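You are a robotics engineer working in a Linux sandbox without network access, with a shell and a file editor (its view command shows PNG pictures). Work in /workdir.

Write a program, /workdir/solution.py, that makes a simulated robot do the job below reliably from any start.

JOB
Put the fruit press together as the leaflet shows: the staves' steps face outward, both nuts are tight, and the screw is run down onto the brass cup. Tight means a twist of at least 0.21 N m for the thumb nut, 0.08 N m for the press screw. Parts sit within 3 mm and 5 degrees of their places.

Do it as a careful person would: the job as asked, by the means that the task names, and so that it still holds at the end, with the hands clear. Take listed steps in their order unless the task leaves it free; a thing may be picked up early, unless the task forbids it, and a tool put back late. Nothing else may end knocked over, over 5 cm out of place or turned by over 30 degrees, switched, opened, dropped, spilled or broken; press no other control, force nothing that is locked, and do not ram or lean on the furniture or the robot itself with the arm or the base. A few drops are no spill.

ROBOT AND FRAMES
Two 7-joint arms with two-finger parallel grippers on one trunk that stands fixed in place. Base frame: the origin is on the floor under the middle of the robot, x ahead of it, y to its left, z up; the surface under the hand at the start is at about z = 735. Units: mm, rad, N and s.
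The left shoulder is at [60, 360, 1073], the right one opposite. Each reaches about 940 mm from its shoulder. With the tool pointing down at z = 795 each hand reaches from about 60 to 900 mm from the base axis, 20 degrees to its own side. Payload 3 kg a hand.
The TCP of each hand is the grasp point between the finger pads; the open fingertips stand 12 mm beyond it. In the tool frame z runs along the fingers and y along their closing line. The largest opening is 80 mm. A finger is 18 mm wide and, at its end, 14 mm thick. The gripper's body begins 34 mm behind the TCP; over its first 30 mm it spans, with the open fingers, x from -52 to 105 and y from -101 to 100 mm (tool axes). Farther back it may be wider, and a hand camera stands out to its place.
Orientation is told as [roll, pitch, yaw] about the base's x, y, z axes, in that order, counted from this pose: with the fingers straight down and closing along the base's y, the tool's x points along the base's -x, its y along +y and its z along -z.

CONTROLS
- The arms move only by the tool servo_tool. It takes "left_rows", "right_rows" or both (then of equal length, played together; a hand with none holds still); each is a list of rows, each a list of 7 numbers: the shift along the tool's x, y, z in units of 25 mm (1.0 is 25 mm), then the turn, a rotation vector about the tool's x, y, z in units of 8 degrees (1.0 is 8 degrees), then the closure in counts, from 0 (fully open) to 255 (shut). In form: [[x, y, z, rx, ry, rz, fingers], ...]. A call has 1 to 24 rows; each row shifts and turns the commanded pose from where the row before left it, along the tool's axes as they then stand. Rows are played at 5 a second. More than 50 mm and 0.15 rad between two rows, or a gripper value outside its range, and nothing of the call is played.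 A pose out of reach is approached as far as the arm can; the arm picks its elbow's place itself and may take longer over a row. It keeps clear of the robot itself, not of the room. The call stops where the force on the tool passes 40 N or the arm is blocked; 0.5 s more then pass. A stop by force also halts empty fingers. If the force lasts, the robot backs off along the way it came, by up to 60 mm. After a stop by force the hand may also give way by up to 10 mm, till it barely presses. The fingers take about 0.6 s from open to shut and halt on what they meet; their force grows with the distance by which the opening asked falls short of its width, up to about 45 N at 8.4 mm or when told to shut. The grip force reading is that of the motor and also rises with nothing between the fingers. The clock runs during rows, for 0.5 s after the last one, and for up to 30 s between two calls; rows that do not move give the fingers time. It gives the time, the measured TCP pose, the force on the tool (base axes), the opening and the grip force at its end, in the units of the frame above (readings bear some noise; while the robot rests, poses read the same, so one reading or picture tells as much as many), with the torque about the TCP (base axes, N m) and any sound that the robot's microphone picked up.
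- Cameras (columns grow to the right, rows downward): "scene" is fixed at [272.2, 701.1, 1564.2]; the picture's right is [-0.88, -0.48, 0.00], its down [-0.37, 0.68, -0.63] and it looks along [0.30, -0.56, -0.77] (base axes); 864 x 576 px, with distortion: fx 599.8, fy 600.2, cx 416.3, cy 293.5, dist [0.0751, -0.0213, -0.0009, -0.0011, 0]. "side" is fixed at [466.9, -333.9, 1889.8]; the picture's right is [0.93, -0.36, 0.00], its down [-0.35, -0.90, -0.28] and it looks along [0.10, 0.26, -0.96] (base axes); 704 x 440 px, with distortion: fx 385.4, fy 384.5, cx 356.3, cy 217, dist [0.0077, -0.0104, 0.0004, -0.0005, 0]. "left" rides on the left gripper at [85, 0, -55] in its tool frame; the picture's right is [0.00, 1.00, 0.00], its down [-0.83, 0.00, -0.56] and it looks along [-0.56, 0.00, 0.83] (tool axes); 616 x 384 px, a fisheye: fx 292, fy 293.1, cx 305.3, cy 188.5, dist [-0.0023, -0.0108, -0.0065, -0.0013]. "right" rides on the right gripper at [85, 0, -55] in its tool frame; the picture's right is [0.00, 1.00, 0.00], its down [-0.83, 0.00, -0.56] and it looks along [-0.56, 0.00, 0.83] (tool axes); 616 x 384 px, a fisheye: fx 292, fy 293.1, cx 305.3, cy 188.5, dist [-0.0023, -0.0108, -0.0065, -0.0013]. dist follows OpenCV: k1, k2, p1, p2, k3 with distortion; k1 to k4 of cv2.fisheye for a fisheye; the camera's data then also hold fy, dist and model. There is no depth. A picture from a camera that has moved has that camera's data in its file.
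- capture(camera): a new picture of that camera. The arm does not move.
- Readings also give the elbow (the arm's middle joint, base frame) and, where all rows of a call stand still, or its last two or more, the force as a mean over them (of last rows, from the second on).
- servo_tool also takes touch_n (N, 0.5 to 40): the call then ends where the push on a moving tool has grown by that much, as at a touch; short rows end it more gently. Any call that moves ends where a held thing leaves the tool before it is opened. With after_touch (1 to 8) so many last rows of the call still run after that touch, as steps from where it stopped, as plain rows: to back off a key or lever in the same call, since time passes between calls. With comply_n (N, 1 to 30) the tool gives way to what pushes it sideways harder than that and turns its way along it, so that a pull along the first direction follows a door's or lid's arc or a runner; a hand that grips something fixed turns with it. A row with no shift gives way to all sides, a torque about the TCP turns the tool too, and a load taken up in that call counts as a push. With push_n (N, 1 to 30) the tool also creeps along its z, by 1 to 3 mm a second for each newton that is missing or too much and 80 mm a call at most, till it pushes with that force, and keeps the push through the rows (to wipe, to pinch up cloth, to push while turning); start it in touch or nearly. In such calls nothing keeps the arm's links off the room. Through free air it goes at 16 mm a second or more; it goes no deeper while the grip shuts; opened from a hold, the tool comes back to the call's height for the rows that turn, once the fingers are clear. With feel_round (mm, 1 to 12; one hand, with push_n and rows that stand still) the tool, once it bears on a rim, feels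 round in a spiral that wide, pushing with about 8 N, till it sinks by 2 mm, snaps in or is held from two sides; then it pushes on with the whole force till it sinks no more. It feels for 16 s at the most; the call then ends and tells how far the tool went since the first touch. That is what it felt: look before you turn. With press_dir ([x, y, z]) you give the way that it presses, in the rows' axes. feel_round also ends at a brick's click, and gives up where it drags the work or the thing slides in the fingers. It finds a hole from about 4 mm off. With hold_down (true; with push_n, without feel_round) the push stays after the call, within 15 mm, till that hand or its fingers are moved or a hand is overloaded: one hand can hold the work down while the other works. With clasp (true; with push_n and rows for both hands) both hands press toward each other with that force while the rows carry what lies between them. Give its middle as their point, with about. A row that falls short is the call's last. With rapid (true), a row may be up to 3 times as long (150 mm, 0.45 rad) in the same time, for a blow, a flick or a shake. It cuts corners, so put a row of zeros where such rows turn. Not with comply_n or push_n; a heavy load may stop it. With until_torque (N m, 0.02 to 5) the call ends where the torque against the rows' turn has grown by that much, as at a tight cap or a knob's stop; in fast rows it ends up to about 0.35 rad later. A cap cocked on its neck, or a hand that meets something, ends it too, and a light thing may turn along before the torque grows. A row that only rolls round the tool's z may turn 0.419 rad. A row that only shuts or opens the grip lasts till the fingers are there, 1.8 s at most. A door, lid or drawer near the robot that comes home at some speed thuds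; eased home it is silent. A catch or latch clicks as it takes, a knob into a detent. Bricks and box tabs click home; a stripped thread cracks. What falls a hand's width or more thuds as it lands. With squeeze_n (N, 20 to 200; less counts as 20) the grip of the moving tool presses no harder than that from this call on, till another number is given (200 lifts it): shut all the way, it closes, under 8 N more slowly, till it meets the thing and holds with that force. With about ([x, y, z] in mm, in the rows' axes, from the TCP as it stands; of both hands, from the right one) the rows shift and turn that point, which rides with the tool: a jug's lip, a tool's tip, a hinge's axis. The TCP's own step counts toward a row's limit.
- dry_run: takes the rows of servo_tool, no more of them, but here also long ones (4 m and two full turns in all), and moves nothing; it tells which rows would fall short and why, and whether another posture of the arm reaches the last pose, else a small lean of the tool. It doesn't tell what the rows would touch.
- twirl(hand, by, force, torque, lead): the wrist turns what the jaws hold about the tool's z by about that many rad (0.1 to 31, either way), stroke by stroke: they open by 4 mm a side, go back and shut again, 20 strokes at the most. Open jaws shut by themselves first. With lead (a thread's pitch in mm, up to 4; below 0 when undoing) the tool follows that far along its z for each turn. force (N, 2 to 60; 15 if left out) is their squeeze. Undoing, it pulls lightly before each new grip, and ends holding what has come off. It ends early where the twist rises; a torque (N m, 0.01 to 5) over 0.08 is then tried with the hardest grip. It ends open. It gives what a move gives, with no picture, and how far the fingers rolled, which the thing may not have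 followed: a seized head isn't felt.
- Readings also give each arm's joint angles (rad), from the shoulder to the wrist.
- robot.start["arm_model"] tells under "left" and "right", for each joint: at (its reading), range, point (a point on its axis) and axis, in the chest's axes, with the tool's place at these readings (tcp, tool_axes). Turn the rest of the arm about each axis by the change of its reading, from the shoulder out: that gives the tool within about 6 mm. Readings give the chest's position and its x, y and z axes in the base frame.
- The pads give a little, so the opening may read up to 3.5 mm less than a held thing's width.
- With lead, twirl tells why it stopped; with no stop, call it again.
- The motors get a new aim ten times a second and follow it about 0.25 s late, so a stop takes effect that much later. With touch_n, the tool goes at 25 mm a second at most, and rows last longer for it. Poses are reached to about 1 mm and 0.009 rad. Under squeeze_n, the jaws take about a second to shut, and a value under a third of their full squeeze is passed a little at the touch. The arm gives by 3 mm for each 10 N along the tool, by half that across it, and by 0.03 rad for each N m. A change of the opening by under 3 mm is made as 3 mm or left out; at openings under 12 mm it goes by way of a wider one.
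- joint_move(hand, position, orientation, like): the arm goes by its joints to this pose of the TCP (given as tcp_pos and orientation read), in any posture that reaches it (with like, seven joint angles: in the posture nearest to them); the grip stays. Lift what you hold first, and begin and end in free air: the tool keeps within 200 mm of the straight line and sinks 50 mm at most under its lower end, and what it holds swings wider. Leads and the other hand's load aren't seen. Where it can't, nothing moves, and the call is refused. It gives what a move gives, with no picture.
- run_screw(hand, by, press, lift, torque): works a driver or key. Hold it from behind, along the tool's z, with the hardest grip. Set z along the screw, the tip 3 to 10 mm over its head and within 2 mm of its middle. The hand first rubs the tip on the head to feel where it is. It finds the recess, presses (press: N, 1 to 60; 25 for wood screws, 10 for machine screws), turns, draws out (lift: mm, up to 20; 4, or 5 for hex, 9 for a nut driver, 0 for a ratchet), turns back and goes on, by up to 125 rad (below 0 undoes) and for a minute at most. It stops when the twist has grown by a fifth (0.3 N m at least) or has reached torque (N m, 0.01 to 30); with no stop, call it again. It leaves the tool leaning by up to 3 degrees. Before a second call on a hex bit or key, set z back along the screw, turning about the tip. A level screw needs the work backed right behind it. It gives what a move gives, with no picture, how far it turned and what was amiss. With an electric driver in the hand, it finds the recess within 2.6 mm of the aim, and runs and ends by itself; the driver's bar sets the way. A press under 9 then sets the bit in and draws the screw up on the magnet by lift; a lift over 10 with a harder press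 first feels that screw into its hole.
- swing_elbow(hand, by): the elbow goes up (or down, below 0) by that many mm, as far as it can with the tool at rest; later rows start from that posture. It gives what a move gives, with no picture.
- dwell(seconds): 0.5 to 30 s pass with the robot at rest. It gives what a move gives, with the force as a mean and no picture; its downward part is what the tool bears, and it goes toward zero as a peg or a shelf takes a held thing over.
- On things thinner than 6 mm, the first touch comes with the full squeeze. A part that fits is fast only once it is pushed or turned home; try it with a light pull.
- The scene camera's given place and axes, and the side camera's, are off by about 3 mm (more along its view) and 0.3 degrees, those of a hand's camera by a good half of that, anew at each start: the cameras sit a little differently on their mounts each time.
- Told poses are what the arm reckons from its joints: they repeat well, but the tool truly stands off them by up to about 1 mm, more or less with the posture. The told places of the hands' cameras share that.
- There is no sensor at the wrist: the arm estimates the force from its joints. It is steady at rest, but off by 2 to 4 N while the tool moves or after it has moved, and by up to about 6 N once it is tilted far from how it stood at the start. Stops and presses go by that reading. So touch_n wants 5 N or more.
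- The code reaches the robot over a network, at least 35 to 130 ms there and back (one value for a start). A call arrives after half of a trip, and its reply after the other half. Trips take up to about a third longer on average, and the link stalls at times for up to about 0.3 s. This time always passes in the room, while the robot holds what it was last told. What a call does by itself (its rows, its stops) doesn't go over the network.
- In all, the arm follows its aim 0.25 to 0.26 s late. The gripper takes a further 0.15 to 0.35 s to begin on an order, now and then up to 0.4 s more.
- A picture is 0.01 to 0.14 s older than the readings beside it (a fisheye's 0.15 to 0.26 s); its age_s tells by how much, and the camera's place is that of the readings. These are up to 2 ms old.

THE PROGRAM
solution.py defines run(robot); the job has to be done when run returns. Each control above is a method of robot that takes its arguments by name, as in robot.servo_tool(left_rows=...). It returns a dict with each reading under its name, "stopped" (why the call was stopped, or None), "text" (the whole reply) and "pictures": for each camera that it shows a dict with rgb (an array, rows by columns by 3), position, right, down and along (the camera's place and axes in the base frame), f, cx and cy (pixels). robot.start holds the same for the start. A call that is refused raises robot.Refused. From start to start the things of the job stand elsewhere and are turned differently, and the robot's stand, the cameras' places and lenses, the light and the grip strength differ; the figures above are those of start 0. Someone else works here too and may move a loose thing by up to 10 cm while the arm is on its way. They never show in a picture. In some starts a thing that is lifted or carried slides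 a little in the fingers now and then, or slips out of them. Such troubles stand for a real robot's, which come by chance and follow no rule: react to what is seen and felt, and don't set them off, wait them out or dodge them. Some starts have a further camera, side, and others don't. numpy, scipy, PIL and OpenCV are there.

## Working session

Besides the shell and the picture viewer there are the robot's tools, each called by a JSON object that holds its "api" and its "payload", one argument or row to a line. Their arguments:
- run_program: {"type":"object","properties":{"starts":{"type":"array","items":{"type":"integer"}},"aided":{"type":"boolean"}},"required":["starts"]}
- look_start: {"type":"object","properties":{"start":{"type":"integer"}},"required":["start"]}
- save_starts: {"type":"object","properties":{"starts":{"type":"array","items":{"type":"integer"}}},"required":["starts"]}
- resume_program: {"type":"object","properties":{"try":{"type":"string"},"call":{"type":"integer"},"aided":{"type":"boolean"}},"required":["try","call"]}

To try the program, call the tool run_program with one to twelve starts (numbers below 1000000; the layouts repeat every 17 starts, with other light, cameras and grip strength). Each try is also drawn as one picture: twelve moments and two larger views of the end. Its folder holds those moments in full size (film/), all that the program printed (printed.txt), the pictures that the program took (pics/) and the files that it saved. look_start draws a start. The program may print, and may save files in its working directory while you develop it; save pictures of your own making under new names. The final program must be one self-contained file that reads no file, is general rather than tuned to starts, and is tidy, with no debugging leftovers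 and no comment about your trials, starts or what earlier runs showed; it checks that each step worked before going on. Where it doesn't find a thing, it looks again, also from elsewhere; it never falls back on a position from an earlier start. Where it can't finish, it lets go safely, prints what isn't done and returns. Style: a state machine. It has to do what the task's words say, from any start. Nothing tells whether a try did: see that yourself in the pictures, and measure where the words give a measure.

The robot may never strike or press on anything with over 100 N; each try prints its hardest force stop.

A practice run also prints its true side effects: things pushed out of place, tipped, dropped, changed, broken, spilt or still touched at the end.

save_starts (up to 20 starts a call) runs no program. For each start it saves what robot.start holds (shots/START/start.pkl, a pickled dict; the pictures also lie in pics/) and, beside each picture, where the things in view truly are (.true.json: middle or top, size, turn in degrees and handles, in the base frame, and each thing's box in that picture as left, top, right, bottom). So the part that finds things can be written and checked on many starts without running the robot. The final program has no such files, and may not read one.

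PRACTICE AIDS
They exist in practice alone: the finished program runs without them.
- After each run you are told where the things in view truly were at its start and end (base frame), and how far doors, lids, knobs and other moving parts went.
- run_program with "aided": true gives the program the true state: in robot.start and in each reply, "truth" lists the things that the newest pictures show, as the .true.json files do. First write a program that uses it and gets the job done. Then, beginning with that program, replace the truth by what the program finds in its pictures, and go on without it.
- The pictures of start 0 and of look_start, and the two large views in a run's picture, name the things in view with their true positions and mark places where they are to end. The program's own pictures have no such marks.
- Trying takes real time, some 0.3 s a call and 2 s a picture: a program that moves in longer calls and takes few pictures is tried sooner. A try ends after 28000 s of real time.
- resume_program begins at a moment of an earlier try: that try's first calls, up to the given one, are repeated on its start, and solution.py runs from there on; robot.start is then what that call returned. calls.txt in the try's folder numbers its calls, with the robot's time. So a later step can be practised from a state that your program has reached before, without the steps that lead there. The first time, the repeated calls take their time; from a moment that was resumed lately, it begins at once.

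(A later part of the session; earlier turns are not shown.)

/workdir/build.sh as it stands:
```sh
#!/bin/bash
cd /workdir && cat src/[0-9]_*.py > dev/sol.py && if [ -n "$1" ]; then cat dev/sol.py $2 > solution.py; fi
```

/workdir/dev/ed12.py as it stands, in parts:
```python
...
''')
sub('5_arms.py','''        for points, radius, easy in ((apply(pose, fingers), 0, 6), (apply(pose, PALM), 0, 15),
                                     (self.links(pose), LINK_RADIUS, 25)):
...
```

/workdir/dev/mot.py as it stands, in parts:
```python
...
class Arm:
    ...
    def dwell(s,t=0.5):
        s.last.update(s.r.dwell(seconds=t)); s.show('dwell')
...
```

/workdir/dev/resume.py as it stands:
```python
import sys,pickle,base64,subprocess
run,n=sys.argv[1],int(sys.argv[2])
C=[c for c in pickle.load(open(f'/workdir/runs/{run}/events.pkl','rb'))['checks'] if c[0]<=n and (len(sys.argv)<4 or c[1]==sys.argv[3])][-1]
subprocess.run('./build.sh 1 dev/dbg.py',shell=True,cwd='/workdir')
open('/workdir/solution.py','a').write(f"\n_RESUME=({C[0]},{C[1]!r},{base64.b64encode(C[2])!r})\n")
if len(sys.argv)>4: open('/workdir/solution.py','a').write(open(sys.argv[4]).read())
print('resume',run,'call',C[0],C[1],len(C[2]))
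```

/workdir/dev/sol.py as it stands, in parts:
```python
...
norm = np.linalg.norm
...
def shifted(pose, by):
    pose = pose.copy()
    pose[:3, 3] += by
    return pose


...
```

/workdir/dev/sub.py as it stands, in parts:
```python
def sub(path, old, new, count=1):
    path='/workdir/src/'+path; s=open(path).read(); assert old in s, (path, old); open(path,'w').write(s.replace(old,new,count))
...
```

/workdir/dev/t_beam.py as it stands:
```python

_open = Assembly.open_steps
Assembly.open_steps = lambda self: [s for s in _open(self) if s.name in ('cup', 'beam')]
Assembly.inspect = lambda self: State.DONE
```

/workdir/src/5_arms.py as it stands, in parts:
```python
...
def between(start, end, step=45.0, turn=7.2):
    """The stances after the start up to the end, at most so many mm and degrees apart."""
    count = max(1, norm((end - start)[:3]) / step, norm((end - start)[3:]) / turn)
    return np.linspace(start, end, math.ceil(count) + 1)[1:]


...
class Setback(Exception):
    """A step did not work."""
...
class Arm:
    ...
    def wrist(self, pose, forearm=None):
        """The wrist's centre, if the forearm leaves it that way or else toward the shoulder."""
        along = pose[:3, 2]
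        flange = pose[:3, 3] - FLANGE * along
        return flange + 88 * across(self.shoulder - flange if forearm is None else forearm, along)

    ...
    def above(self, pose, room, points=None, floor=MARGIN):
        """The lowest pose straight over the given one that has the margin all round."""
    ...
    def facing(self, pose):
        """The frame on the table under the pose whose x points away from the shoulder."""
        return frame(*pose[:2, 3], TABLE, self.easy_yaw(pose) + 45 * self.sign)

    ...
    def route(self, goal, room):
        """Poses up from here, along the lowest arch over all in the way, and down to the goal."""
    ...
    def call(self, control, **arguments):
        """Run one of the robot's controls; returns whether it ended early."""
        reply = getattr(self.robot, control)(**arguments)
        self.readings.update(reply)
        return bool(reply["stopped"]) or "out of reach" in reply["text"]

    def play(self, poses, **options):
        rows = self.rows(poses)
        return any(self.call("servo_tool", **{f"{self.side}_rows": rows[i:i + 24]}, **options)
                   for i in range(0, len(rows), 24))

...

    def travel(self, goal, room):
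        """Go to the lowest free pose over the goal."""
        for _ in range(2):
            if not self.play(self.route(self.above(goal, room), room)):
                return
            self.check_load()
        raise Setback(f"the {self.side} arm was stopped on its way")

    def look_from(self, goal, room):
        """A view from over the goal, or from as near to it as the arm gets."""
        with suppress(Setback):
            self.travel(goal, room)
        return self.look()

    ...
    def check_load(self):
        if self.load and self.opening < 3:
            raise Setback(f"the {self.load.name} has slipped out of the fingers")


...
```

```bash
cd /workdir && grep -v "^[A-Z]* after" runs/033_start63/log.txt | cut -c1-260
```

```text
===== beam right grip [68.7 1.6 32.3 143.4 -0.0 -25.0] ('beam', 'drag', 1) seat [817 -332 735 0 0 -83]
  #262 t502 r 23  [847.5 -281.7 812.0 60.0 0.0 -25.2] F[-2.2 -2.4 0.9] Tz -0.05 w 0.0  
    @263 beam m0.74 [-0.0 0.2 0.0 0.0 0.0 -0.1] -> [837.9 -214.0 735.0 -83.6]
  #265 t506 r 19 touch_n=6 [847.4 -282.4 767.5 60.0 -0.1 -24.8] F[-1.3 -1.3 1.9] Tz -0.16 w 0.0  stopped in row 19 (right hand): TOUCH
  #266 t508 r 24 touch_n=20 [846.0 -297.5 767.2 60.0 -0.1 -24.8] F[-0.2 -1.3 2.9] Tz -0.24 w 0.0  stopped in row 6 (right hand): TOUCH
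  !!! the beam had to be dragged out of a corner
  #267 t509 r 1  [845.4 -297.2 767.2 59.9 -0.3 -24.9] F[0.0 -1.0 6.8] Tz -0.35 w 0.0  
  #268 t511 r 5  [845.0 -296.4 809.6 60.0 -0.1 -24.8] F[-2.4 0.1 0.7] Tz -0.26 w 0.0  
  #269 t516 r 24  [821.1 -232.2 924.9 -50.3 13.1 -7.3] F[-1.2 -1.2 0.8] Tz -0.06 w 80.0  
  #270 t518 r 4  [821.2 -231.7 920.8 -50.3 13.1 -7.3] F[-1.3 -0.6 0.0] Tz 0.02 w 80.0  
  #272 t522 r 17  [820.8 -231.9 943.7 54.4 -11.0 -10.6] F[-1.2 -1.2 0.6] Tz -0.1 w 80.0  
  #274 t527 r 22  [821.5 -232.3 900.0 159.7 -7.4 12.8] F[-0.5 -0.9 1.5] Tz -0.1 w 80.0  
    @271 HUNT3 beam r0.91 [837 -226 748]  lean 0 [0.0 -0.0 1.0] [0.91 0.00 0.68 0.17]
===== beam right grip [67.8 1.8 32.3 -36.0 0.0 25.0] ('beam', 'drag', 5) seat [816 -344 735 -0 -0 -84]
  #276 t558 r 24  [828.7 -254.3 944.3 59.6 -4.8 16.9] F[0.2 0.0 -0.6] Tz 0.18 w 0.0  right hand out of reach, approached as far as the arm can: row 18 (row 18: the arm is stretched; short by 2.0 mm and 0.105 rad)
  #277 t559 r 24  [827.7 -254.6 943.9 58.7 -4.8 16.9] F[-0.3 0.5 -0.4] Tz 0.12 w 0.0  right hand out of reach, approached as far as the arm can: row 1 (row 1: the arm is stretched; short by 4.0 mm and 0.105 rad)
  !!! the right arm was stopped on its way
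  #278 t560 r 1  [827.7 -254.7 943.7 58.7 -4.7 16.9] F[-0.4 0.5 -0.3] Tz 0.12 w 0.0  
  #279 t561 r 5  [825.0 -255.2 967.9 58.7 -4.8 16.8] F[1.0 1.4 -1.6] Tz 0.07 w 0.0  right hand out of reach, approached as far as the arm can: row 3 (row 3: the arm is stretched; short by 20.0 mm and 0.0 rad)
===== beam right grip [67.8 1.8 32.3 144.0 -0.0 -25.0] ('beam', 'drag', 1) seat [816 -344 735 -0 -0 -84]
  #280 t573 r 12  [846.6 -293.1 813.2 59.9 -0.2 -25.0] F[-1.2 -1.7 1.6] Tz -0.14 w 0.0  
    @281 beam m0.66 [0.2 -0.2 0.0 -0.0 -0.0 0.1] -> [837.1 -226.1 735.0 -83.9]
  #283 t578 r 20 touch_n=6 [847.0 -293.2 767.3 60.5 -0.1 -25.0] F[-2.0 -1.2 2.9] Tz -0.15 w 0.0  stopped in row 20 (right hand): TOUCH
  #284 t584 r 23 touch_n=20 [826.9 -407.8 767.4 60.5 -0.1 -24.9] F[-0.5 -1.7 0.7] Tz -0.03 w 0.0  stopped in row 23 (right hand): TOUCH
  !!! the beam had to be dragged out of a corner
  #285 t584 r 1  [827.2 -407.3 767.4 60.5 -0.1 -25.0] F[-0.8 -1.6 0.8] Tz -0.04 w 0.0  
  #286 t586 r 5  [827.3 -407.2 812.2 60.5 -0.1 -25.0] F[-0.9 -0.6 1.1] Tz -0.16 w 0.0  
  #287 t592 r 24  [819.1 -350.2 828.3 -40.4 0.1 -3.9] F[-2.1 -0.4 0.8] Tz -0.03 w 80.0  
  #288 t594 r 8  [816.7 -340.6 807.9 -58.6 0.0 0.0] F[-0.7 0.7 -0.1] Tz -0.05 w 80.0  
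  #290 t598 r 17  [817.3 -340.5 808.3 46.4 -0.0 0.1] F[-1.0 -1.0 0.9] Tz -0.08 w 80.0  
  #292 t602 r 17  [816.7 -340.5 808.4 151.5 -0.1 0.3] F[-0.9 0.0 0.2] Tz -0.06 w 80.0  
    @289 HUNT3 beam r0.86 [822 -329 748]  lean 0 [0.0 -0.0 1.0] [0.86 0.00 0.64 0.02]
===== beam right grip [0.0 0.0 17.0 0.0 0.0 0.0] () seat [0 0 172 0 0 180]
  #294 t626 r 10  [822.3 -328.4 796.5 94.2 0.1 -0.1] F[-0.5 -0.3 1.2] Tz 0.04 w 46.0  
    @295 beam m0.77 [-0.5 -0.1 0.0 0.0 -0.0 0.1] -> [822.2 -329.4 735.0 94.2]
  #297 t628 r 11 touch_n=8 [821.6 -329.7 752.9 94.2 0.1 -0.1] F[-2.5 -0.9 1.9] Tz 0.09 w 46.0  
    @298 beam m0.51 [0.0 0.3 0.0 0.0 -0.0 -0.1] -> [821.9 -329.4 735.0 94.1]
  #299 t630 r 1  [821.7 -329.6 753.0 94.2 0.1 -0.1] F[-1.9 -0.7 1.9] Tz 0.08 w 29.9  
  #300 t632 r 4  [822.1 -329.9 776.9 94.2 0.1 -0.1] F[-0.7 -0.1 -2.4] Tz 0.02 w 30.0  
  #301 t637 r 24  [660.6 -177.8 978.9 -5.7 0.0 -0.2] F[1.1 0.1 -3.3] Tz -0.1 w 30.0  
  #302 t639 r 5  [652.0 -168.5 979.2 -11.1 -0.0 -0.1] F[-1.3 -1.5 -3.0] Tz -0.04 w 30.0  
  #304 t640 r 4  [654.5 -115.3 979.1 -11.1 -0.0 -0.1] F[-0.8 -1.6 -2.6] Tz -0.05 w 30.0  
    @305 beam(held) m0.51 [-0.7 -0.0 1.5 -0.1 -0.0 0.0] -> [-0.7 -0.0 1.5 -0.1 -0.0 0.0]
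    @305 base m0.83 [-1.0 0.1 -0.3 0.0 0.0 0.1] -> [652.6 -169.6 734.6 168.9]
  #306 t644 r 16 touch_n=10 [651.1 -170.1 961.0 -11.1 -0.0 -0.1] F[0.1 -0.4 -3.9] Tz -0.08 w 30.0  
  #307 t648 r 16 touch_n=6 [651.2 -168.5 925.2 -11.1 -0.0 -0.1] F[-1.8 -1.3 -2.1] Tz 0.05 w 30.0  stopped in row 16 (right hand): TOUCH
  #308 t649 r 1  [651.2 -168.5 925.3 -11.1 0.1 -0.1] F[-1.8 -1.4 1.2] Tz 0.05 w 46.0  
  #309 t650 r 5  [651.3 -169.2 969.9 -11.1 0.0 -0.1] F[-1.4 -1.0 -1.0] Tz 0.09 w 46.0  
    @310 beam m0.76 [0.0 -0.4 -0.0 -0.3 0.0 0.0] -> [651.9 -169.0 906.7 -11.1]
```

```bash
cd /workdir && python3 dev/resume.py 030_start61 281 CHOOSE dev/t_beam.py
```

```text
resume 030_start61 call 281 CHOOSE 4778
```

{"api": "resume_program", "payload": {
  "try": "030_start61",
  "call": 281
}}

```text
start 61: the program ran to its end; ended at 726 s after 80 calls; force stops 0; side effects: none; picture: runs/034_start61/film.png
truly, at the start (base frame, mm): press base middle [638.0, 68.0, 837.0], turned -89.0 degrees; stave middle [567.0, 292.0, 793.0], turned -89.0 degrees; stave middle [569.0, 240.0, 793.0], turned -89.0 degrees; stave middle [609.0, 293.0, 793.0], turned -89.0 degrees; stave middle [610.0, 241.0, 793.0], turned -89.0 degrees; stave middle [651.0, 294.0, 793.0], turned -89.0 degrees; stave middle [652.0, 242.0, 793.0], turned -89.0 degrees; stave middle [693.0, 295.0, 793.0], turned -89.0 degrees; stave middle [694.0, 243.0, 793.0], turned -89.0 degrees; stave middle [735.0, 296.0, 793.0], turned -89.0 degrees; stave middle [736.0, 244.0, 793.0], turned -89.0 degrees; wide hoop middle [537.0, 462.0, 743.0], turned 1.0 degrees; narrow hoop middle [783.0, 443.0, 743.0], turned -76.0 degrees; pressing plate middle [605.0, -150.0, 771.0], turned 146.0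 degrees; thrust cup middle [821.0, 20.0, 743.0], turned -36.0 degrees; press beam middle [841.0, -220.0, 748.0], turned -4.0 degrees
truly, at the end (base frame, mm): press base middle [638.0, 68.0, 837.0], turned -89.0 degrees; stave middle [693.0, 102.0, 830.0], turned 126.0 degrees; stave middle [631.0, 15.0, 830.0], turned -17.0 degrees; stave middle [694.0, 36.0, 830.0], turned 55.0 degrees; stave middle [592.0, 68.0, 830.0], turned -89.0 degrees; stave middle [666.0, 15.0, 830.0], turned 18.0 degrees; stave middle [665.0, 121.0, 830.0], turned 163.0 degrees; stave middle [603.0, 101.0, 830.0], turned -125.0 degrees; stave middle [603.0, 35.0, 830.0], turned -54.0 degrees; stave middle [704.0, 69.0, 830.0], turned 91.0 degrees; stave middle [630.0, 122.0, 830.0], turned -161.0 degrees; wide hoop middle [649.0, 68.0, 806.0], turned -179.0 degrees; narrow hoop middle [649.0, 68.0, 870.0], turned -179.0 degrees; pressing plate middle [648.0, 68.0, 834.0], turned -173.0 degrees; thrust cup middle [648.0, 68.0, 866.0], turned 98.0 degrees; press beam middle [647.0, 69.0, 920.0], turned 91.0 degrees
ALIGN: the cup has slid in the fingers
Found the cup again
REACH: the left arm was stopped on its way
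REACH: the left arm was stopped on its way
Found the cup again
time 725.5 cpu 39
```

```bash
cd /workdir && grep -v "^[A-Z]* after" runs/034_start61/log.txt | cut -c1-230 | head -70
```

```text
===== cup left grip [-3.4 0.0 21.9 0.0 0.0 15.0] () seat [0 0 60 0 0 -10]
  #282 t562 l 24  [773.2 33.5 908.4 -163.1 3.3 10.8] F[0.8 -0.8 -1.6] Tz 0.05 w 51.0  
  #283 t565 l 11  [824.5 19.3 807.0 -210.5 4.9 14.8] F[1.9 0.4 -0.5] Tz -0.22 w 51.0  
    @284 cup m0.83 [-0.4 0.5 0.0 0.0 0.0 -0.0] -> [821.2 19.4 735.0 150.0]
  #286 t568 l 13 touch_n=8 [824.4 18.4 757.4 -210.8 4.8 15.2] F[-1.4 0.1 -0.4] Tz 0.09 w 51.0  
    @287 cup m0.61 [0.2 -0.1 0.0 0.0 0.0 -0.0] -> [821.1 19.6 735.0 150.0]
  #288 t570 l 1  [824.3 18.5 757.2 -210.8 4.8 15.1] F[-1.6 0.1 -0.3] Tz 0.06 w 35.5  
  #289 t571 l 4  [824.1 18.5 780.9 -210.8 4.8 15.2] F[1.1 0.0 -0.3] Tz -0.12 w 22.5  stopped in row 4 (left hand): the held thing left the tool
  #290 t577 l 24  [683.0 59.8 925.4 -90.9 1.3 14.7] F[0.9 -1.0 0.0] Tz 0.12 w 0.0  
  #291 t580 l 12  [646.5 71.1 907.8 -59.1 0.4 14.6] F[-0.7 -0.6 0.1] Tz -0.01 w 0.0  
  #293 t582 l 7  [649.1 82.0 910.4 -59.1 0.4 14.6] F[-0.5 -0.1 0.2] Tz 0.03 w 0.0  
    @294 cup(held) m0.22 [0.0 0.0 0.0 0.0 0.0 0.0] -> [0.0 0.0 0.0 0.0 0.0 0.0]
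    @294 cup(held) m0.58 [-8.2 -0.0 -8.8 0.0 9.5 0.0] -> [-8.2 -0.0 -8.8 0.0 9.5 0.0]
    @294 plate m0.71 [-0.0 -0.0 -0.2 0.0 0.0 0.0] -> [648.5 67.9 798.1 -49.2]
  !!! the cup has slid in the fingers
  #295 t585 l 1  [649.1 82.1 910.4 -59.1 0.4 14.6] F[-0.6 0.0 0.2] Tz 0.03 w 51.8  
  #296 t586 l 5  [649.2 82.2 955.0 -59.1 0.4 14.6] F[-0.9 -0.4 -1.7] Tz -0.06 w 51.8  
  #298 t588 l 7  [564.9 117.1 1015.6 -25.7 -0.2 10.1] F[-1.1 -0.9 -0.5] Tz 0.04 w 79.8  
  #300 t591 l 11  [567.1 76.9 1014.9 34.0 -0.2 9.9] F[0.8 1.3 -0.4] Tz -0.09 w 79.8  
  #302 t595 l 19  [596.9 140.1 1014.9 -85.5 -0.3 10.0] F[-0.1 -1.1 -0.7] Tz -0.1 w 79.8  
    @303 cup m0.21 [0.0 0.0 0.0 -0.0 -0.0 0.0] -> [654.3 73.4 894.6 -59.1]
    @297 HUNT4 cup r0.66 [829 28 741]  lean 2 [-0.0 -0.0 1.0] [0.66 0.52]
  #304 t606 l 17  [801.2 39.1 880.3 -173.5 14.9 26.3] F[2.7 0.3 0.4] Tz -0.12 w 79.8  
  #306 t611 l 22  [802.5 40.3 911.6 -68.4 21.0 -21.2] F[0.5 -0.4 0.7] Tz -0.14 w 79.8  
  #308 t616 l 19  [800.9 39.3 898.4 36.5 -26.2 -14.9] F[1.9 0.6 0.8] Tz -0.23 w 79.8  
    @305 HUNT3 cup r0.64 [828 28 743]  lean 1 [0.0 0.0 1.0] [0.64 0.47]
===== cup left grip [1.6 0.0 21.9 0.0 0.0 15.0] () seat [0 0 60 0 0 -40]
  #310 t630 l 24  [807.4 38.2 880.1 -34.8 -18.6 -6.6] F[1.7 0.5 -0.7] Tz -0.19 w 51.8  left hand out of reach, approached as far as the arm can: row 11 (row 11: the arm is stretched; short by 2.0 mm and 0.087 rad)
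  #311 t631 l 24  [806.5 38.6 879.5 -35.7 -18.6 -6.6] F[1.4 -1.1 1.5] Tz -0.02 w 51.8  left hand out of reach, approached as far as the arm can: row 1 (row 1: the arm is stretched; short by 2.0 mm and 0.105 rad)
  !!! the left arm was stopped on its way
  #312 t632 l 1  [806.6 38.6 879.7 -35.7 -18.6 -6.6] F[1.4 -1.1 1.5] Tz -0.02 w 51.8  
  #313 t634 l 5  [805.5 38.9 924.4 -35.7 -18.6 -6.6] F[1.7 -2.6 -0.3] Tz -0.25 w 51.8  
===== cup left grip [1.6 0.0 21.9 0.0 0.0 15.0] () seat [0 0 60 0 0 -40]
  #314 t639 l 24  [805.5 38.9 924.3 -35.7 -18.6 -6.6] F[1.6 -2.6 -0.2] Tz -0.24 w 51.8  left hand out of reach, approached as far as the arm can: row 1 (row 1: the arm is stretched; short by 4.0 mm and 0.122 rad)
  #315 t640 l 24  [804.0 39.5 924.0 -36.6 -18.7 -6.5] F[0.6 0.0 -0.3] Tz -0.08 w 51.8  left hand out of reach, approached as far as the arm can: row 1 (row 1: the arm is stretched; short by 4.0 mm and 0.105 rad)
  !!! the left arm was stopped on its way
  #316 t641 l 1  [803.9 39.5 923.7 -36.5 -18.7 -6.5] F[0.7 0.0 -0.4] Tz -0.06 w 51.8  
  #317 t642 l 5  [801.9 40.1 959.3 -36.5 -18.7 -6.7] F[2.3 -0.2 -1.5] Tz -0.07 w 51.8  left hand out of reach, approached as far as the arm can: row 3 (row 3: the arm is stretched; short by 10.0 mm and 0.0 rad)
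  #319 t644 l 6  [736.0 67.6 1014.7 -23.2 0.2 9.8] F[0.7 -0.3 0.9] Tz 0.05 w 79.8  
  #321 t647 l 11  [740.9 27.7 1015.2 36.8 0.3 10.0] F[2.5 0.0 -1.7] Tz -0.02 w 79.8  
  #323 t649 l 19  [748.5 51.7 1013.9 -5.8 0.1 9.9] F[0.7 -0.4 -0.8] Tz -0.11 w 79.8  left hand out of reach, approached as far as the arm can: row 7 (row 7: the arm is stretched; short by 5.0 mm and 0.122 rad)
  #324 t652 l 13  [768.1 91.3 1015.3 -83.4 -0.3 10.0] F[-0.7 -3.0 -0.9] Tz 0.06 w 79.8  
    @325 cup m0.75 [0.4 0.5 0.0 -0.0 0.0 -0.0] -> [827.1 28.0 735.0 134.9]
===== cup left grip [1.6 0.0 21.9 0.0 0.0 15.0] () seat [0 0 60 0 0 -40]
  #326 t663 l 24  [826.7 28.8 801.3 -225.1 -0.1 15.1] F[1.3 0.6 0.4] Tz -0.14 w 51.8  
    @327 cup m0.77 [-0.1 -0.6 0.0 -0.0 0.0 -0.0] -> [827.6 28.3 735.0 134.9]
  #329 t666 l 11 touch_n=8 [826.9 29.7 756.9 -225.1 -0.1 15.1] F[0.3 0.9 1.1] Tz 0.07 w 51.8  
    @330 cup m0.60 [0.0 -0.8 0.0 -0.0 0.0 -0.0] -> [828.1 28.9 735.0 134.9]
  #331 t667 l 1  [826.5 29.3 756.5 -225.2 -0.1 15.1] F[0.2 -0.4 0.7] Tz -0.01 w 35.2  
  #332 t668 l 4  [827.0 29.4 781.3 -225.1 -0.1 15.1] F[0.6 -1.2 0.3] Tz -0.05 w 35.2  
  #333 t674 l 24  [669.9 62.6 924.4 -105.7 -0.0 14.8] F[-0.5 0.4 0.1] Tz -0.04 w 35.2  
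  #334 t676 l 8  [648.0 66.7 907.7 -89.2 0.2 14.8] F[-1.5 0.0 -2.0] Tz 0.02 w 35.2  
  #336 t678 l 7  [656.0 74.4 909.8 -89.2 0.2 14.8] F[0.3 1.7 -1.0] Tz 0.07 w 35.2  
    @337 cup(held) m0.52 [0.4 0.2 -0.8 0.1 0.5 0.1] -> [0.4 0.2 -0.8 0.1 0.5 0.1]
    @337 plate m0.73 [-0.1 0.0 0.0 -0.0 -0.0 0.0] -> [648.5 68.0 798.1 -49.2]
  #338 t680 l 7 touch_n=10 [647.5 66.9 895.1 -89.1 0.4 14.3] F[-1.4 0.0 -0.5] Tz 0.06 w 35.2  
  #339 t682 l 9 touch_n=6 [648.5 66.8 879.8 -89.1 0.6 13.9] F[-1.6 0.7 0.7] Tz 0.08 w 35.2  stopped in row 9 (left hand): TOUCH
  #340 t684 l 1  [648.5 66.8 879.7 -89.1 0.6 13.9] F[-1.7 0.9 0.6] Tz 0.1 w 51.2  
  #341 t685 l 5  [647.9 66.8 924.5 -89.1 0.6 13.9] F[-2.6 -1.1 -0.4] Tz -0.1 w 51.2  
    @342 cup m0.75 [0.3 -0.6 -1.4 -0.3 1.5 -0.0] -> [648.3 67.9 857.3 -89.1]
===== beam right grip [-1.0 0.0 18.4 0.0 0.0 -10.0] () seat [0 0 172 0 0 180]
  #343 t690 l 19  [400.4 559.8 1130.3 0.1 0.1 -0.1] F[1.1 -1.5 0.4] Tz -0.08 w 51.2  
  #344 t694 r 19  [839.6 -219.9 797.9 -4.5 -0.0 -10.0] F[0.8 -0.5 -1.8] Tz 0.16 w 46.0  
    @345 beam m0.74 [-0.1 0.3 0.0 0.0 0.0 0.1] -> [840.9 -219.7 735.0 -4.3]
  #347 t697 r 11 touch_n=8 [839.1 -219.8 752.8 -4.0 -0.0 -10.0] F[1.5 0.3 0.3] Tz 0.02 w 46.0  
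    @348 beam m0.78 [-0.9 -0.5 0.0 0.0 0.0 -0.1] -> [840.0 -220.1 735.0 -4.3]
  #349 t698 r 1  [839.1 -219.9 752.9 -4.0 0.0 -10.0] F[1.7 0.6 0.4] Tz -0.02 w 30.0  
  #350 t700 r 4  [840.0 -219.9 777.0 -4.0 -0.0 -10.0] F[1.1 1.1 -3.4] Tz 0.05 w 30.0  
  #351 t705 r 23  [648.7 67.6 980.9 90.6 0.3 -10.2] F[1.0 0.3 -4.6] Tz -0.02 w 30.0 q3 42 
  #353 t706 r 4  [595.4 58.7 979.4 90.6 0.2 -10.2] F[2.2 1.2 -4.7] Tz 0.09 w 30.0 q3 45 
```

```bash
cd /workdir/dev && python3 - <<'E'
from sub import *
between('5_arms.py','    def travel(self, goal, room):','    def look_from(','''    def arch(self, goal, room):
        """Go to the lowest free pose over the goal; returns whether it ended early."""
        stopped = self.play(self.route(self.above(goal, room), room))
        self.check_load()
        return stopped

    def travel(self, goal, room):
        """The same, with a second attempt in which a stretched arm first draws in."""
        if self.arch(goal, room):
            for pose in (self.pose, goal):
                excess = max(0, norm(self.wrist(pose) - self.shoulder) - 560)
                self.arch(shifted(pose, -excess * self.facing(pose)[:3, 0]), room)
            if self.arch(goal, room):
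                raise Setback(f"the {self.side} arm was stopped on its way")

''')
sub('5_arms.py','''        self.readings.update(reply)
''','''        self.readings.update(reply)
        if "left the tool" in reply["text"]:
            self.readings.update(self.robot.dwell(seconds=0.8))
''')
E
grep -n "look_from" ../src/*.py; grep -h "left the tool" ../runs/0[23]*/log.txt | sed 's/.* w //' | cut -c1-90 | sort | uniq -c | sort -rn | head -20
```

```text
../src/5_arms.py:280:    def look_from(self, goal, room):
../src/7_machine.py:188:                views.append(arm.look_from(lookout, self.room()))
../src/7_machine.py:569:            views.append(arm.look_from(lookout, self.room()))
../src/7_machine.py:645:        views = [arm.look_from(lookout, room) for _, lookout in rounds[arm]]
      7 0.0  stopped in row 4 (right hand): the held thing left the tool
      7 0.0  stopped in row 4 (left hand): the held thing left the tool
      2 0.0  stopped in row 5 (right hand): the held thing left the tool
      2 0.0  stopped in row 3 (right hand): the held thing left the tool
      2 0.0  hardest press of base, trunk or arm so far: 41 N|stopped in row 4 (right hand): the h
      1 8.2  hardest press of base, trunk or arm so far: 41 N|stopped in row 3 (right hand): the h
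      1 22.5  stopped in row 4 (left hand): the held thing left the tool
      1 0.0  stopped in row 7 (left hand): the held thing left the tool
      1 0.0  stopped in row 5 (left hand): the held thing left the tool
      1 0.0  stopped in row 3 (left hand): the held thing left the tool
      1 0.0  stopped in row 1 (right hand): the held thing left the tool
```

```bash
cd /workdir/dev && python3 - <<'E'
from sub import *
sub('5_arms.py','''            self.readings.update(self.robot.dwell(seconds=0.8))
''','''            self.call("dwell", seconds=0.8)     # till the fingers have shut
''')
E
cd .. && python3 dev/resume.py 030_start61 281 CHOOSE dev/t_beam.py
```

```text
resume 030_start61 call 281 CHOOSE 4778
```

{"api": "resume_program", "payload": {
  "try": "030_start61",
  "call": 281
}}

```text
start 61: the program ran to its end; ended at 622 s after 36 calls; force stops 0; side effects: none; picture: runs/035_start61/film.png
truly, at the start (base frame, mm): press base middle [638.0, 68.0, 837.0], turned -89.0 degrees; stave middle [567.0, 292.0, 793.0], turned -89.0 degrees; stave middle [569.0, 240.0, 793.0], turned -89.0 degrees; stave middle [609.0, 293.0, 793.0], turned -89.0 degrees; stave middle [610.0, 241.0, 793.0], turned -89.0 degrees; stave middle [651.0, 294.0, 793.0], turned -89.0 degrees; stave middle [652.0, 242.0, 793.0], turned -89.0 degrees; stave middle [693.0, 295.0, 793.0], turned -89.0 degrees; stave middle [694.0, 243.0, 793.0], turned -89.0 degrees; stave middle [735.0, 296.0, 793.0], turned -89.0 degrees; stave middle [736.0, 244.0, 793.0], turned -89.0 degrees; wide hoop middle [537.0, 462.0, 743.0], turned 1.0 degrees; narrow hoop middle [783.0, 443.0, 743.0], turned -76.0 degrees; pressing plate middle [605.0, -150.0, 771.0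], turned 146.0 degrees; thrust cup middle [821.0, 20.0, 743.0], turned -36.0 degrees; press beam middle [841.0, -220.0, 748.0], turned -4.0 degrees
truly, at the end (base frame, mm): press base middle [638.0, 68.0, 837.0], turned -89.0 degrees; stave middle [693.0, 102.0, 830.0], turned 126.0 degrees; stave middle [631.0, 15.0, 830.0], turned -17.0 degrees; stave middle [694.0, 36.0, 830.0], turned 55.0 degrees; stave middle [592.0, 68.0, 830.0], turned -89.0 degrees; stave middle [666.0, 15.0, 830.0], turned 18.0 degrees; stave middle [665.0, 121.0, 830.0], turned 163.0 degrees; stave middle [603.0, 101.0, 830.0], turned -125.0 degrees; stave middle [603.0, 35.0, 830.0], turned -54.0 degrees; stave middle [704.0, 69.0, 830.0], turned 91.0 degrees; stave middle [630.0, 122.0, 830.0], turned -161.0 degrees; wide hoop middle [649.0, 68.0, 806.0], turned -179.0 degrees; narrow hoop middle [649.0, 68.0, 870.0], turned -179.0 degrees; pressing plate middle [648.0, 69.0, 834.0], turned -173.0 degrees; thrust cup middle [648.0, 69.0, 866.0], turned 116.0 degrees; press beam middle [648.0, 69.0, 920.0], turned 90.0 degrees
time 621.6 cpu 9
```

```bash
cd /workdir && grep -v "^[A-Z]* after" runs/035_start61/log.txt | cut -c1-200 | head -48
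```

```text
===== cup left grip [-3.4 0.0 21.9 0.0 0.0 15.0] () seat [0 0 60 0 0 -10]
  #282 t561 l 24  [772.8 33.1 909.0 -163.1 3.3 10.7] F[-0.3 0.1 0.2] Tz -0.09 w 51.0  
  #283 t563 l 11  [824.6 19.2 806.8 -210.6 4.9 14.6] F[1.9 0.1 1.3] Tz 0.01 w 51.0  
    @284 cup m0.78 [-0.2 0.5 0.0 0.0 0.0 -0.0] -> [821.0 19.5 735.0 150.0]
  #286 t566 l 12 touch_n=8 [823.9 18.1 757.5 -210.8 4.7 15.3] F[2.5 -0.5 0.0] Tz -0.08 w 51.0  
    @287 cup m0.59 [0.2 -0.2 0.0 0.0 0.0 -0.0] -> [821.0 19.8 735.0 150.0]
  #288 t568 l 1  [824.0 18.3 757.6 -210.6 4.7 15.3] F[2.5 -0.2 0.0] Tz -0.04 w 35.5  
  #289 t569 l 4  [824.3 18.3 781.4 -210.6 4.7 15.3] F[2.2 -1.5 -1.9] Tz 0.0 w 35.5  
  #290 t574 l 24  [690.3 58.8 925.6 -97.0 1.1 14.6] F[-0.2 -0.8 0.1] Tz -0.03 w 35.5  
  #291 t578 l 14  [646.6 71.5 908.2 -59.2 0.2 14.5] F[0.3 -0.6 0.9] Tz 0.1 w 35.5  
  #293 t579 l 3  [649.3 82.2 910.1 -59.2 0.2 14.4] F[0.7 -0.9 -1.5] Tz -0.11 w 35.5  
    @294 cup(held) m0.44 [0.0 0.1 0.4 1.0 -0.1 0.3] -> [0.0 0.1 0.4 1.0 -0.1 0.3]
    @294 cup(held) m0.44 [0.2 -0.1 -0.2 0.0 0.2 0.0] -> [0.2 0.0 0.2 1.0 0.2 0.3]
    @294 plate m0.77 [-0.1 0.2 0.0 0.0 -0.0 0.0] -> [648.5 68.1 798.2 -49.2]
  #295 t583 l 7 touch_n=10 [646.3 71.5 896.7 -59.1 0.8 14.9] F[2.2 -1.9 -0.6] Tz -0.01 w 35.5  
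  #296 t586 l 9 touch_n=6 [646.2 72.0 881.0 -59.1 1.3 14.4] F[-1.2 0.4 1.0] Tz 0.07 w 35.5  stopped in row 8 (left hand): TOUCH
  #297 t587 l 1  [646.2 72.0 880.9 -59.1 1.3 14.4] F[-1.4 0.5 0.6] Tz 0.08 w 51.5  
  #298 t589 l 5  [646.3 71.2 925.7 -59.1 1.3 14.4] F[-0.7 -0.3 0.3] Tz -0.08 w 51.5  
    @299 cup m0.73 [0.3 -0.1 -1.7 -0.3 1.4 0.0] -> [648.3 68.7 857.1 -59.2]
===== beam right grip [-1.0 0.0 18.4 0.0 0.0 -10.0] () seat [0 0 172 0 0 180]
  #300 t593 l 17  [398.0 559.8 1131.1 0.0 0.1 -0.4] F[1.2 -1.0 -0.5] Tz -0.01 w 51.5  
  #301 t595 l joint_move position=[400.0, 560.0, 1130.0] orientation=[0.0, 0.0, 0.0] like=[-0.5, -0.4, 0.0, 2.4, 0.0, 1.1, -0.5318526300545952] [399.8 559.8 1130.1 -0.2 0.0 0.0] F[1.5 -0.1 1.7] Tz 0.0
  #302 t599 r 19  [839.4 -218.9 798.1 -4.3 0.1 -10.0] F[1.5 -0.3 -1.1] Tz 0.22 w 46.0  
    @303 beam m0.73 [-1.1 0.1 0.0 0.0 0.0 0.2] -> [840.0 -219.8 735.0 -4.2]
  #305 t602 r 11 touch_n=8 [838.8 -220.0 753.5 -4.3 0.1 -10.0] F[0.5 -0.4 0.3] Tz -0.02 w 46.0  
    @306 beam m0.66 [-1.4 -0.6 0.0 0.0 0.0 0.1] -> [838.6 -220.2 735.0 -4.1]
  #307 t604 r 1  [838.8 -220.1 753.5 -4.3 -0.0 -10.0] F[0.9 -0.4 0.5] Tz 0.01 w 30.0  
  #308 t605 r 4  [838.8 -220.2 777.9 -4.4 0.1 -10.0] F[1.3 -0.1 -4.9] Tz -0.1 w 30.0  
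  #309 t610 r 23  [647.5 67.3 980.3 91.0 0.0 -9.9] F[2.0 -1.1 -5.3] Tz 0.12 w 30.0 q3 42 
  #311 t612 r 4  [594.7 59.0 978.9 90.9 0.0 -9.9] F[1.3 0.5 -3.8] Tz 0.05 w 30.0 q3 45 
    @312 beam(held) m0.60 [-0.1 -0.1 3.2 0.1 0.1 0.1] -> [-0.1 -0.1 3.2 0.1 0.1 0.1]
    @312 base m0.84 [-0.1 0.5 -0.3 0.0 0.0 -0.1] -> [648.4 68.5 734.5 -89.3]
  #313 t615 r 15 touch_n=10 [648.8 66.7 964.3 91.0 0.0 -9.9] F[1.0 0.1 -5.0] Tz 0.08 w 30.0 q3 41 
  #314 t619 r 16 touch_n=6 [647.9 67.3 928.4 90.4 0.3 -10.3] F[1.8 0.2 -3.8] Tz 0.1 w 30.0  stopped in row 16 (right hand): TOUCH
  #315 t620 r 1  [648.0 67.3 928.7 90.4 0.3 -10.3] F[1.7 0.0 -1.2] Tz 0.09 w 46.0  
  #316 t622 r 5  [647.6 67.5 973.5 90.4 0.3 -10.3] F[0.8 0.5 -1.3] Tz -0.01 w 46.0 q3 41 
    @317 beam m0.75 [-0.3 0.0 0.2 -0.1 0.4 0.0] -> [647.9 68.9 907.0 90.4]
```

```bash
cd /workdir && rm -rf dev/src_036 && cp -r src dev/src_036 && ./build.sh 1 dev/dbg.py
```

```text
(no output)
```

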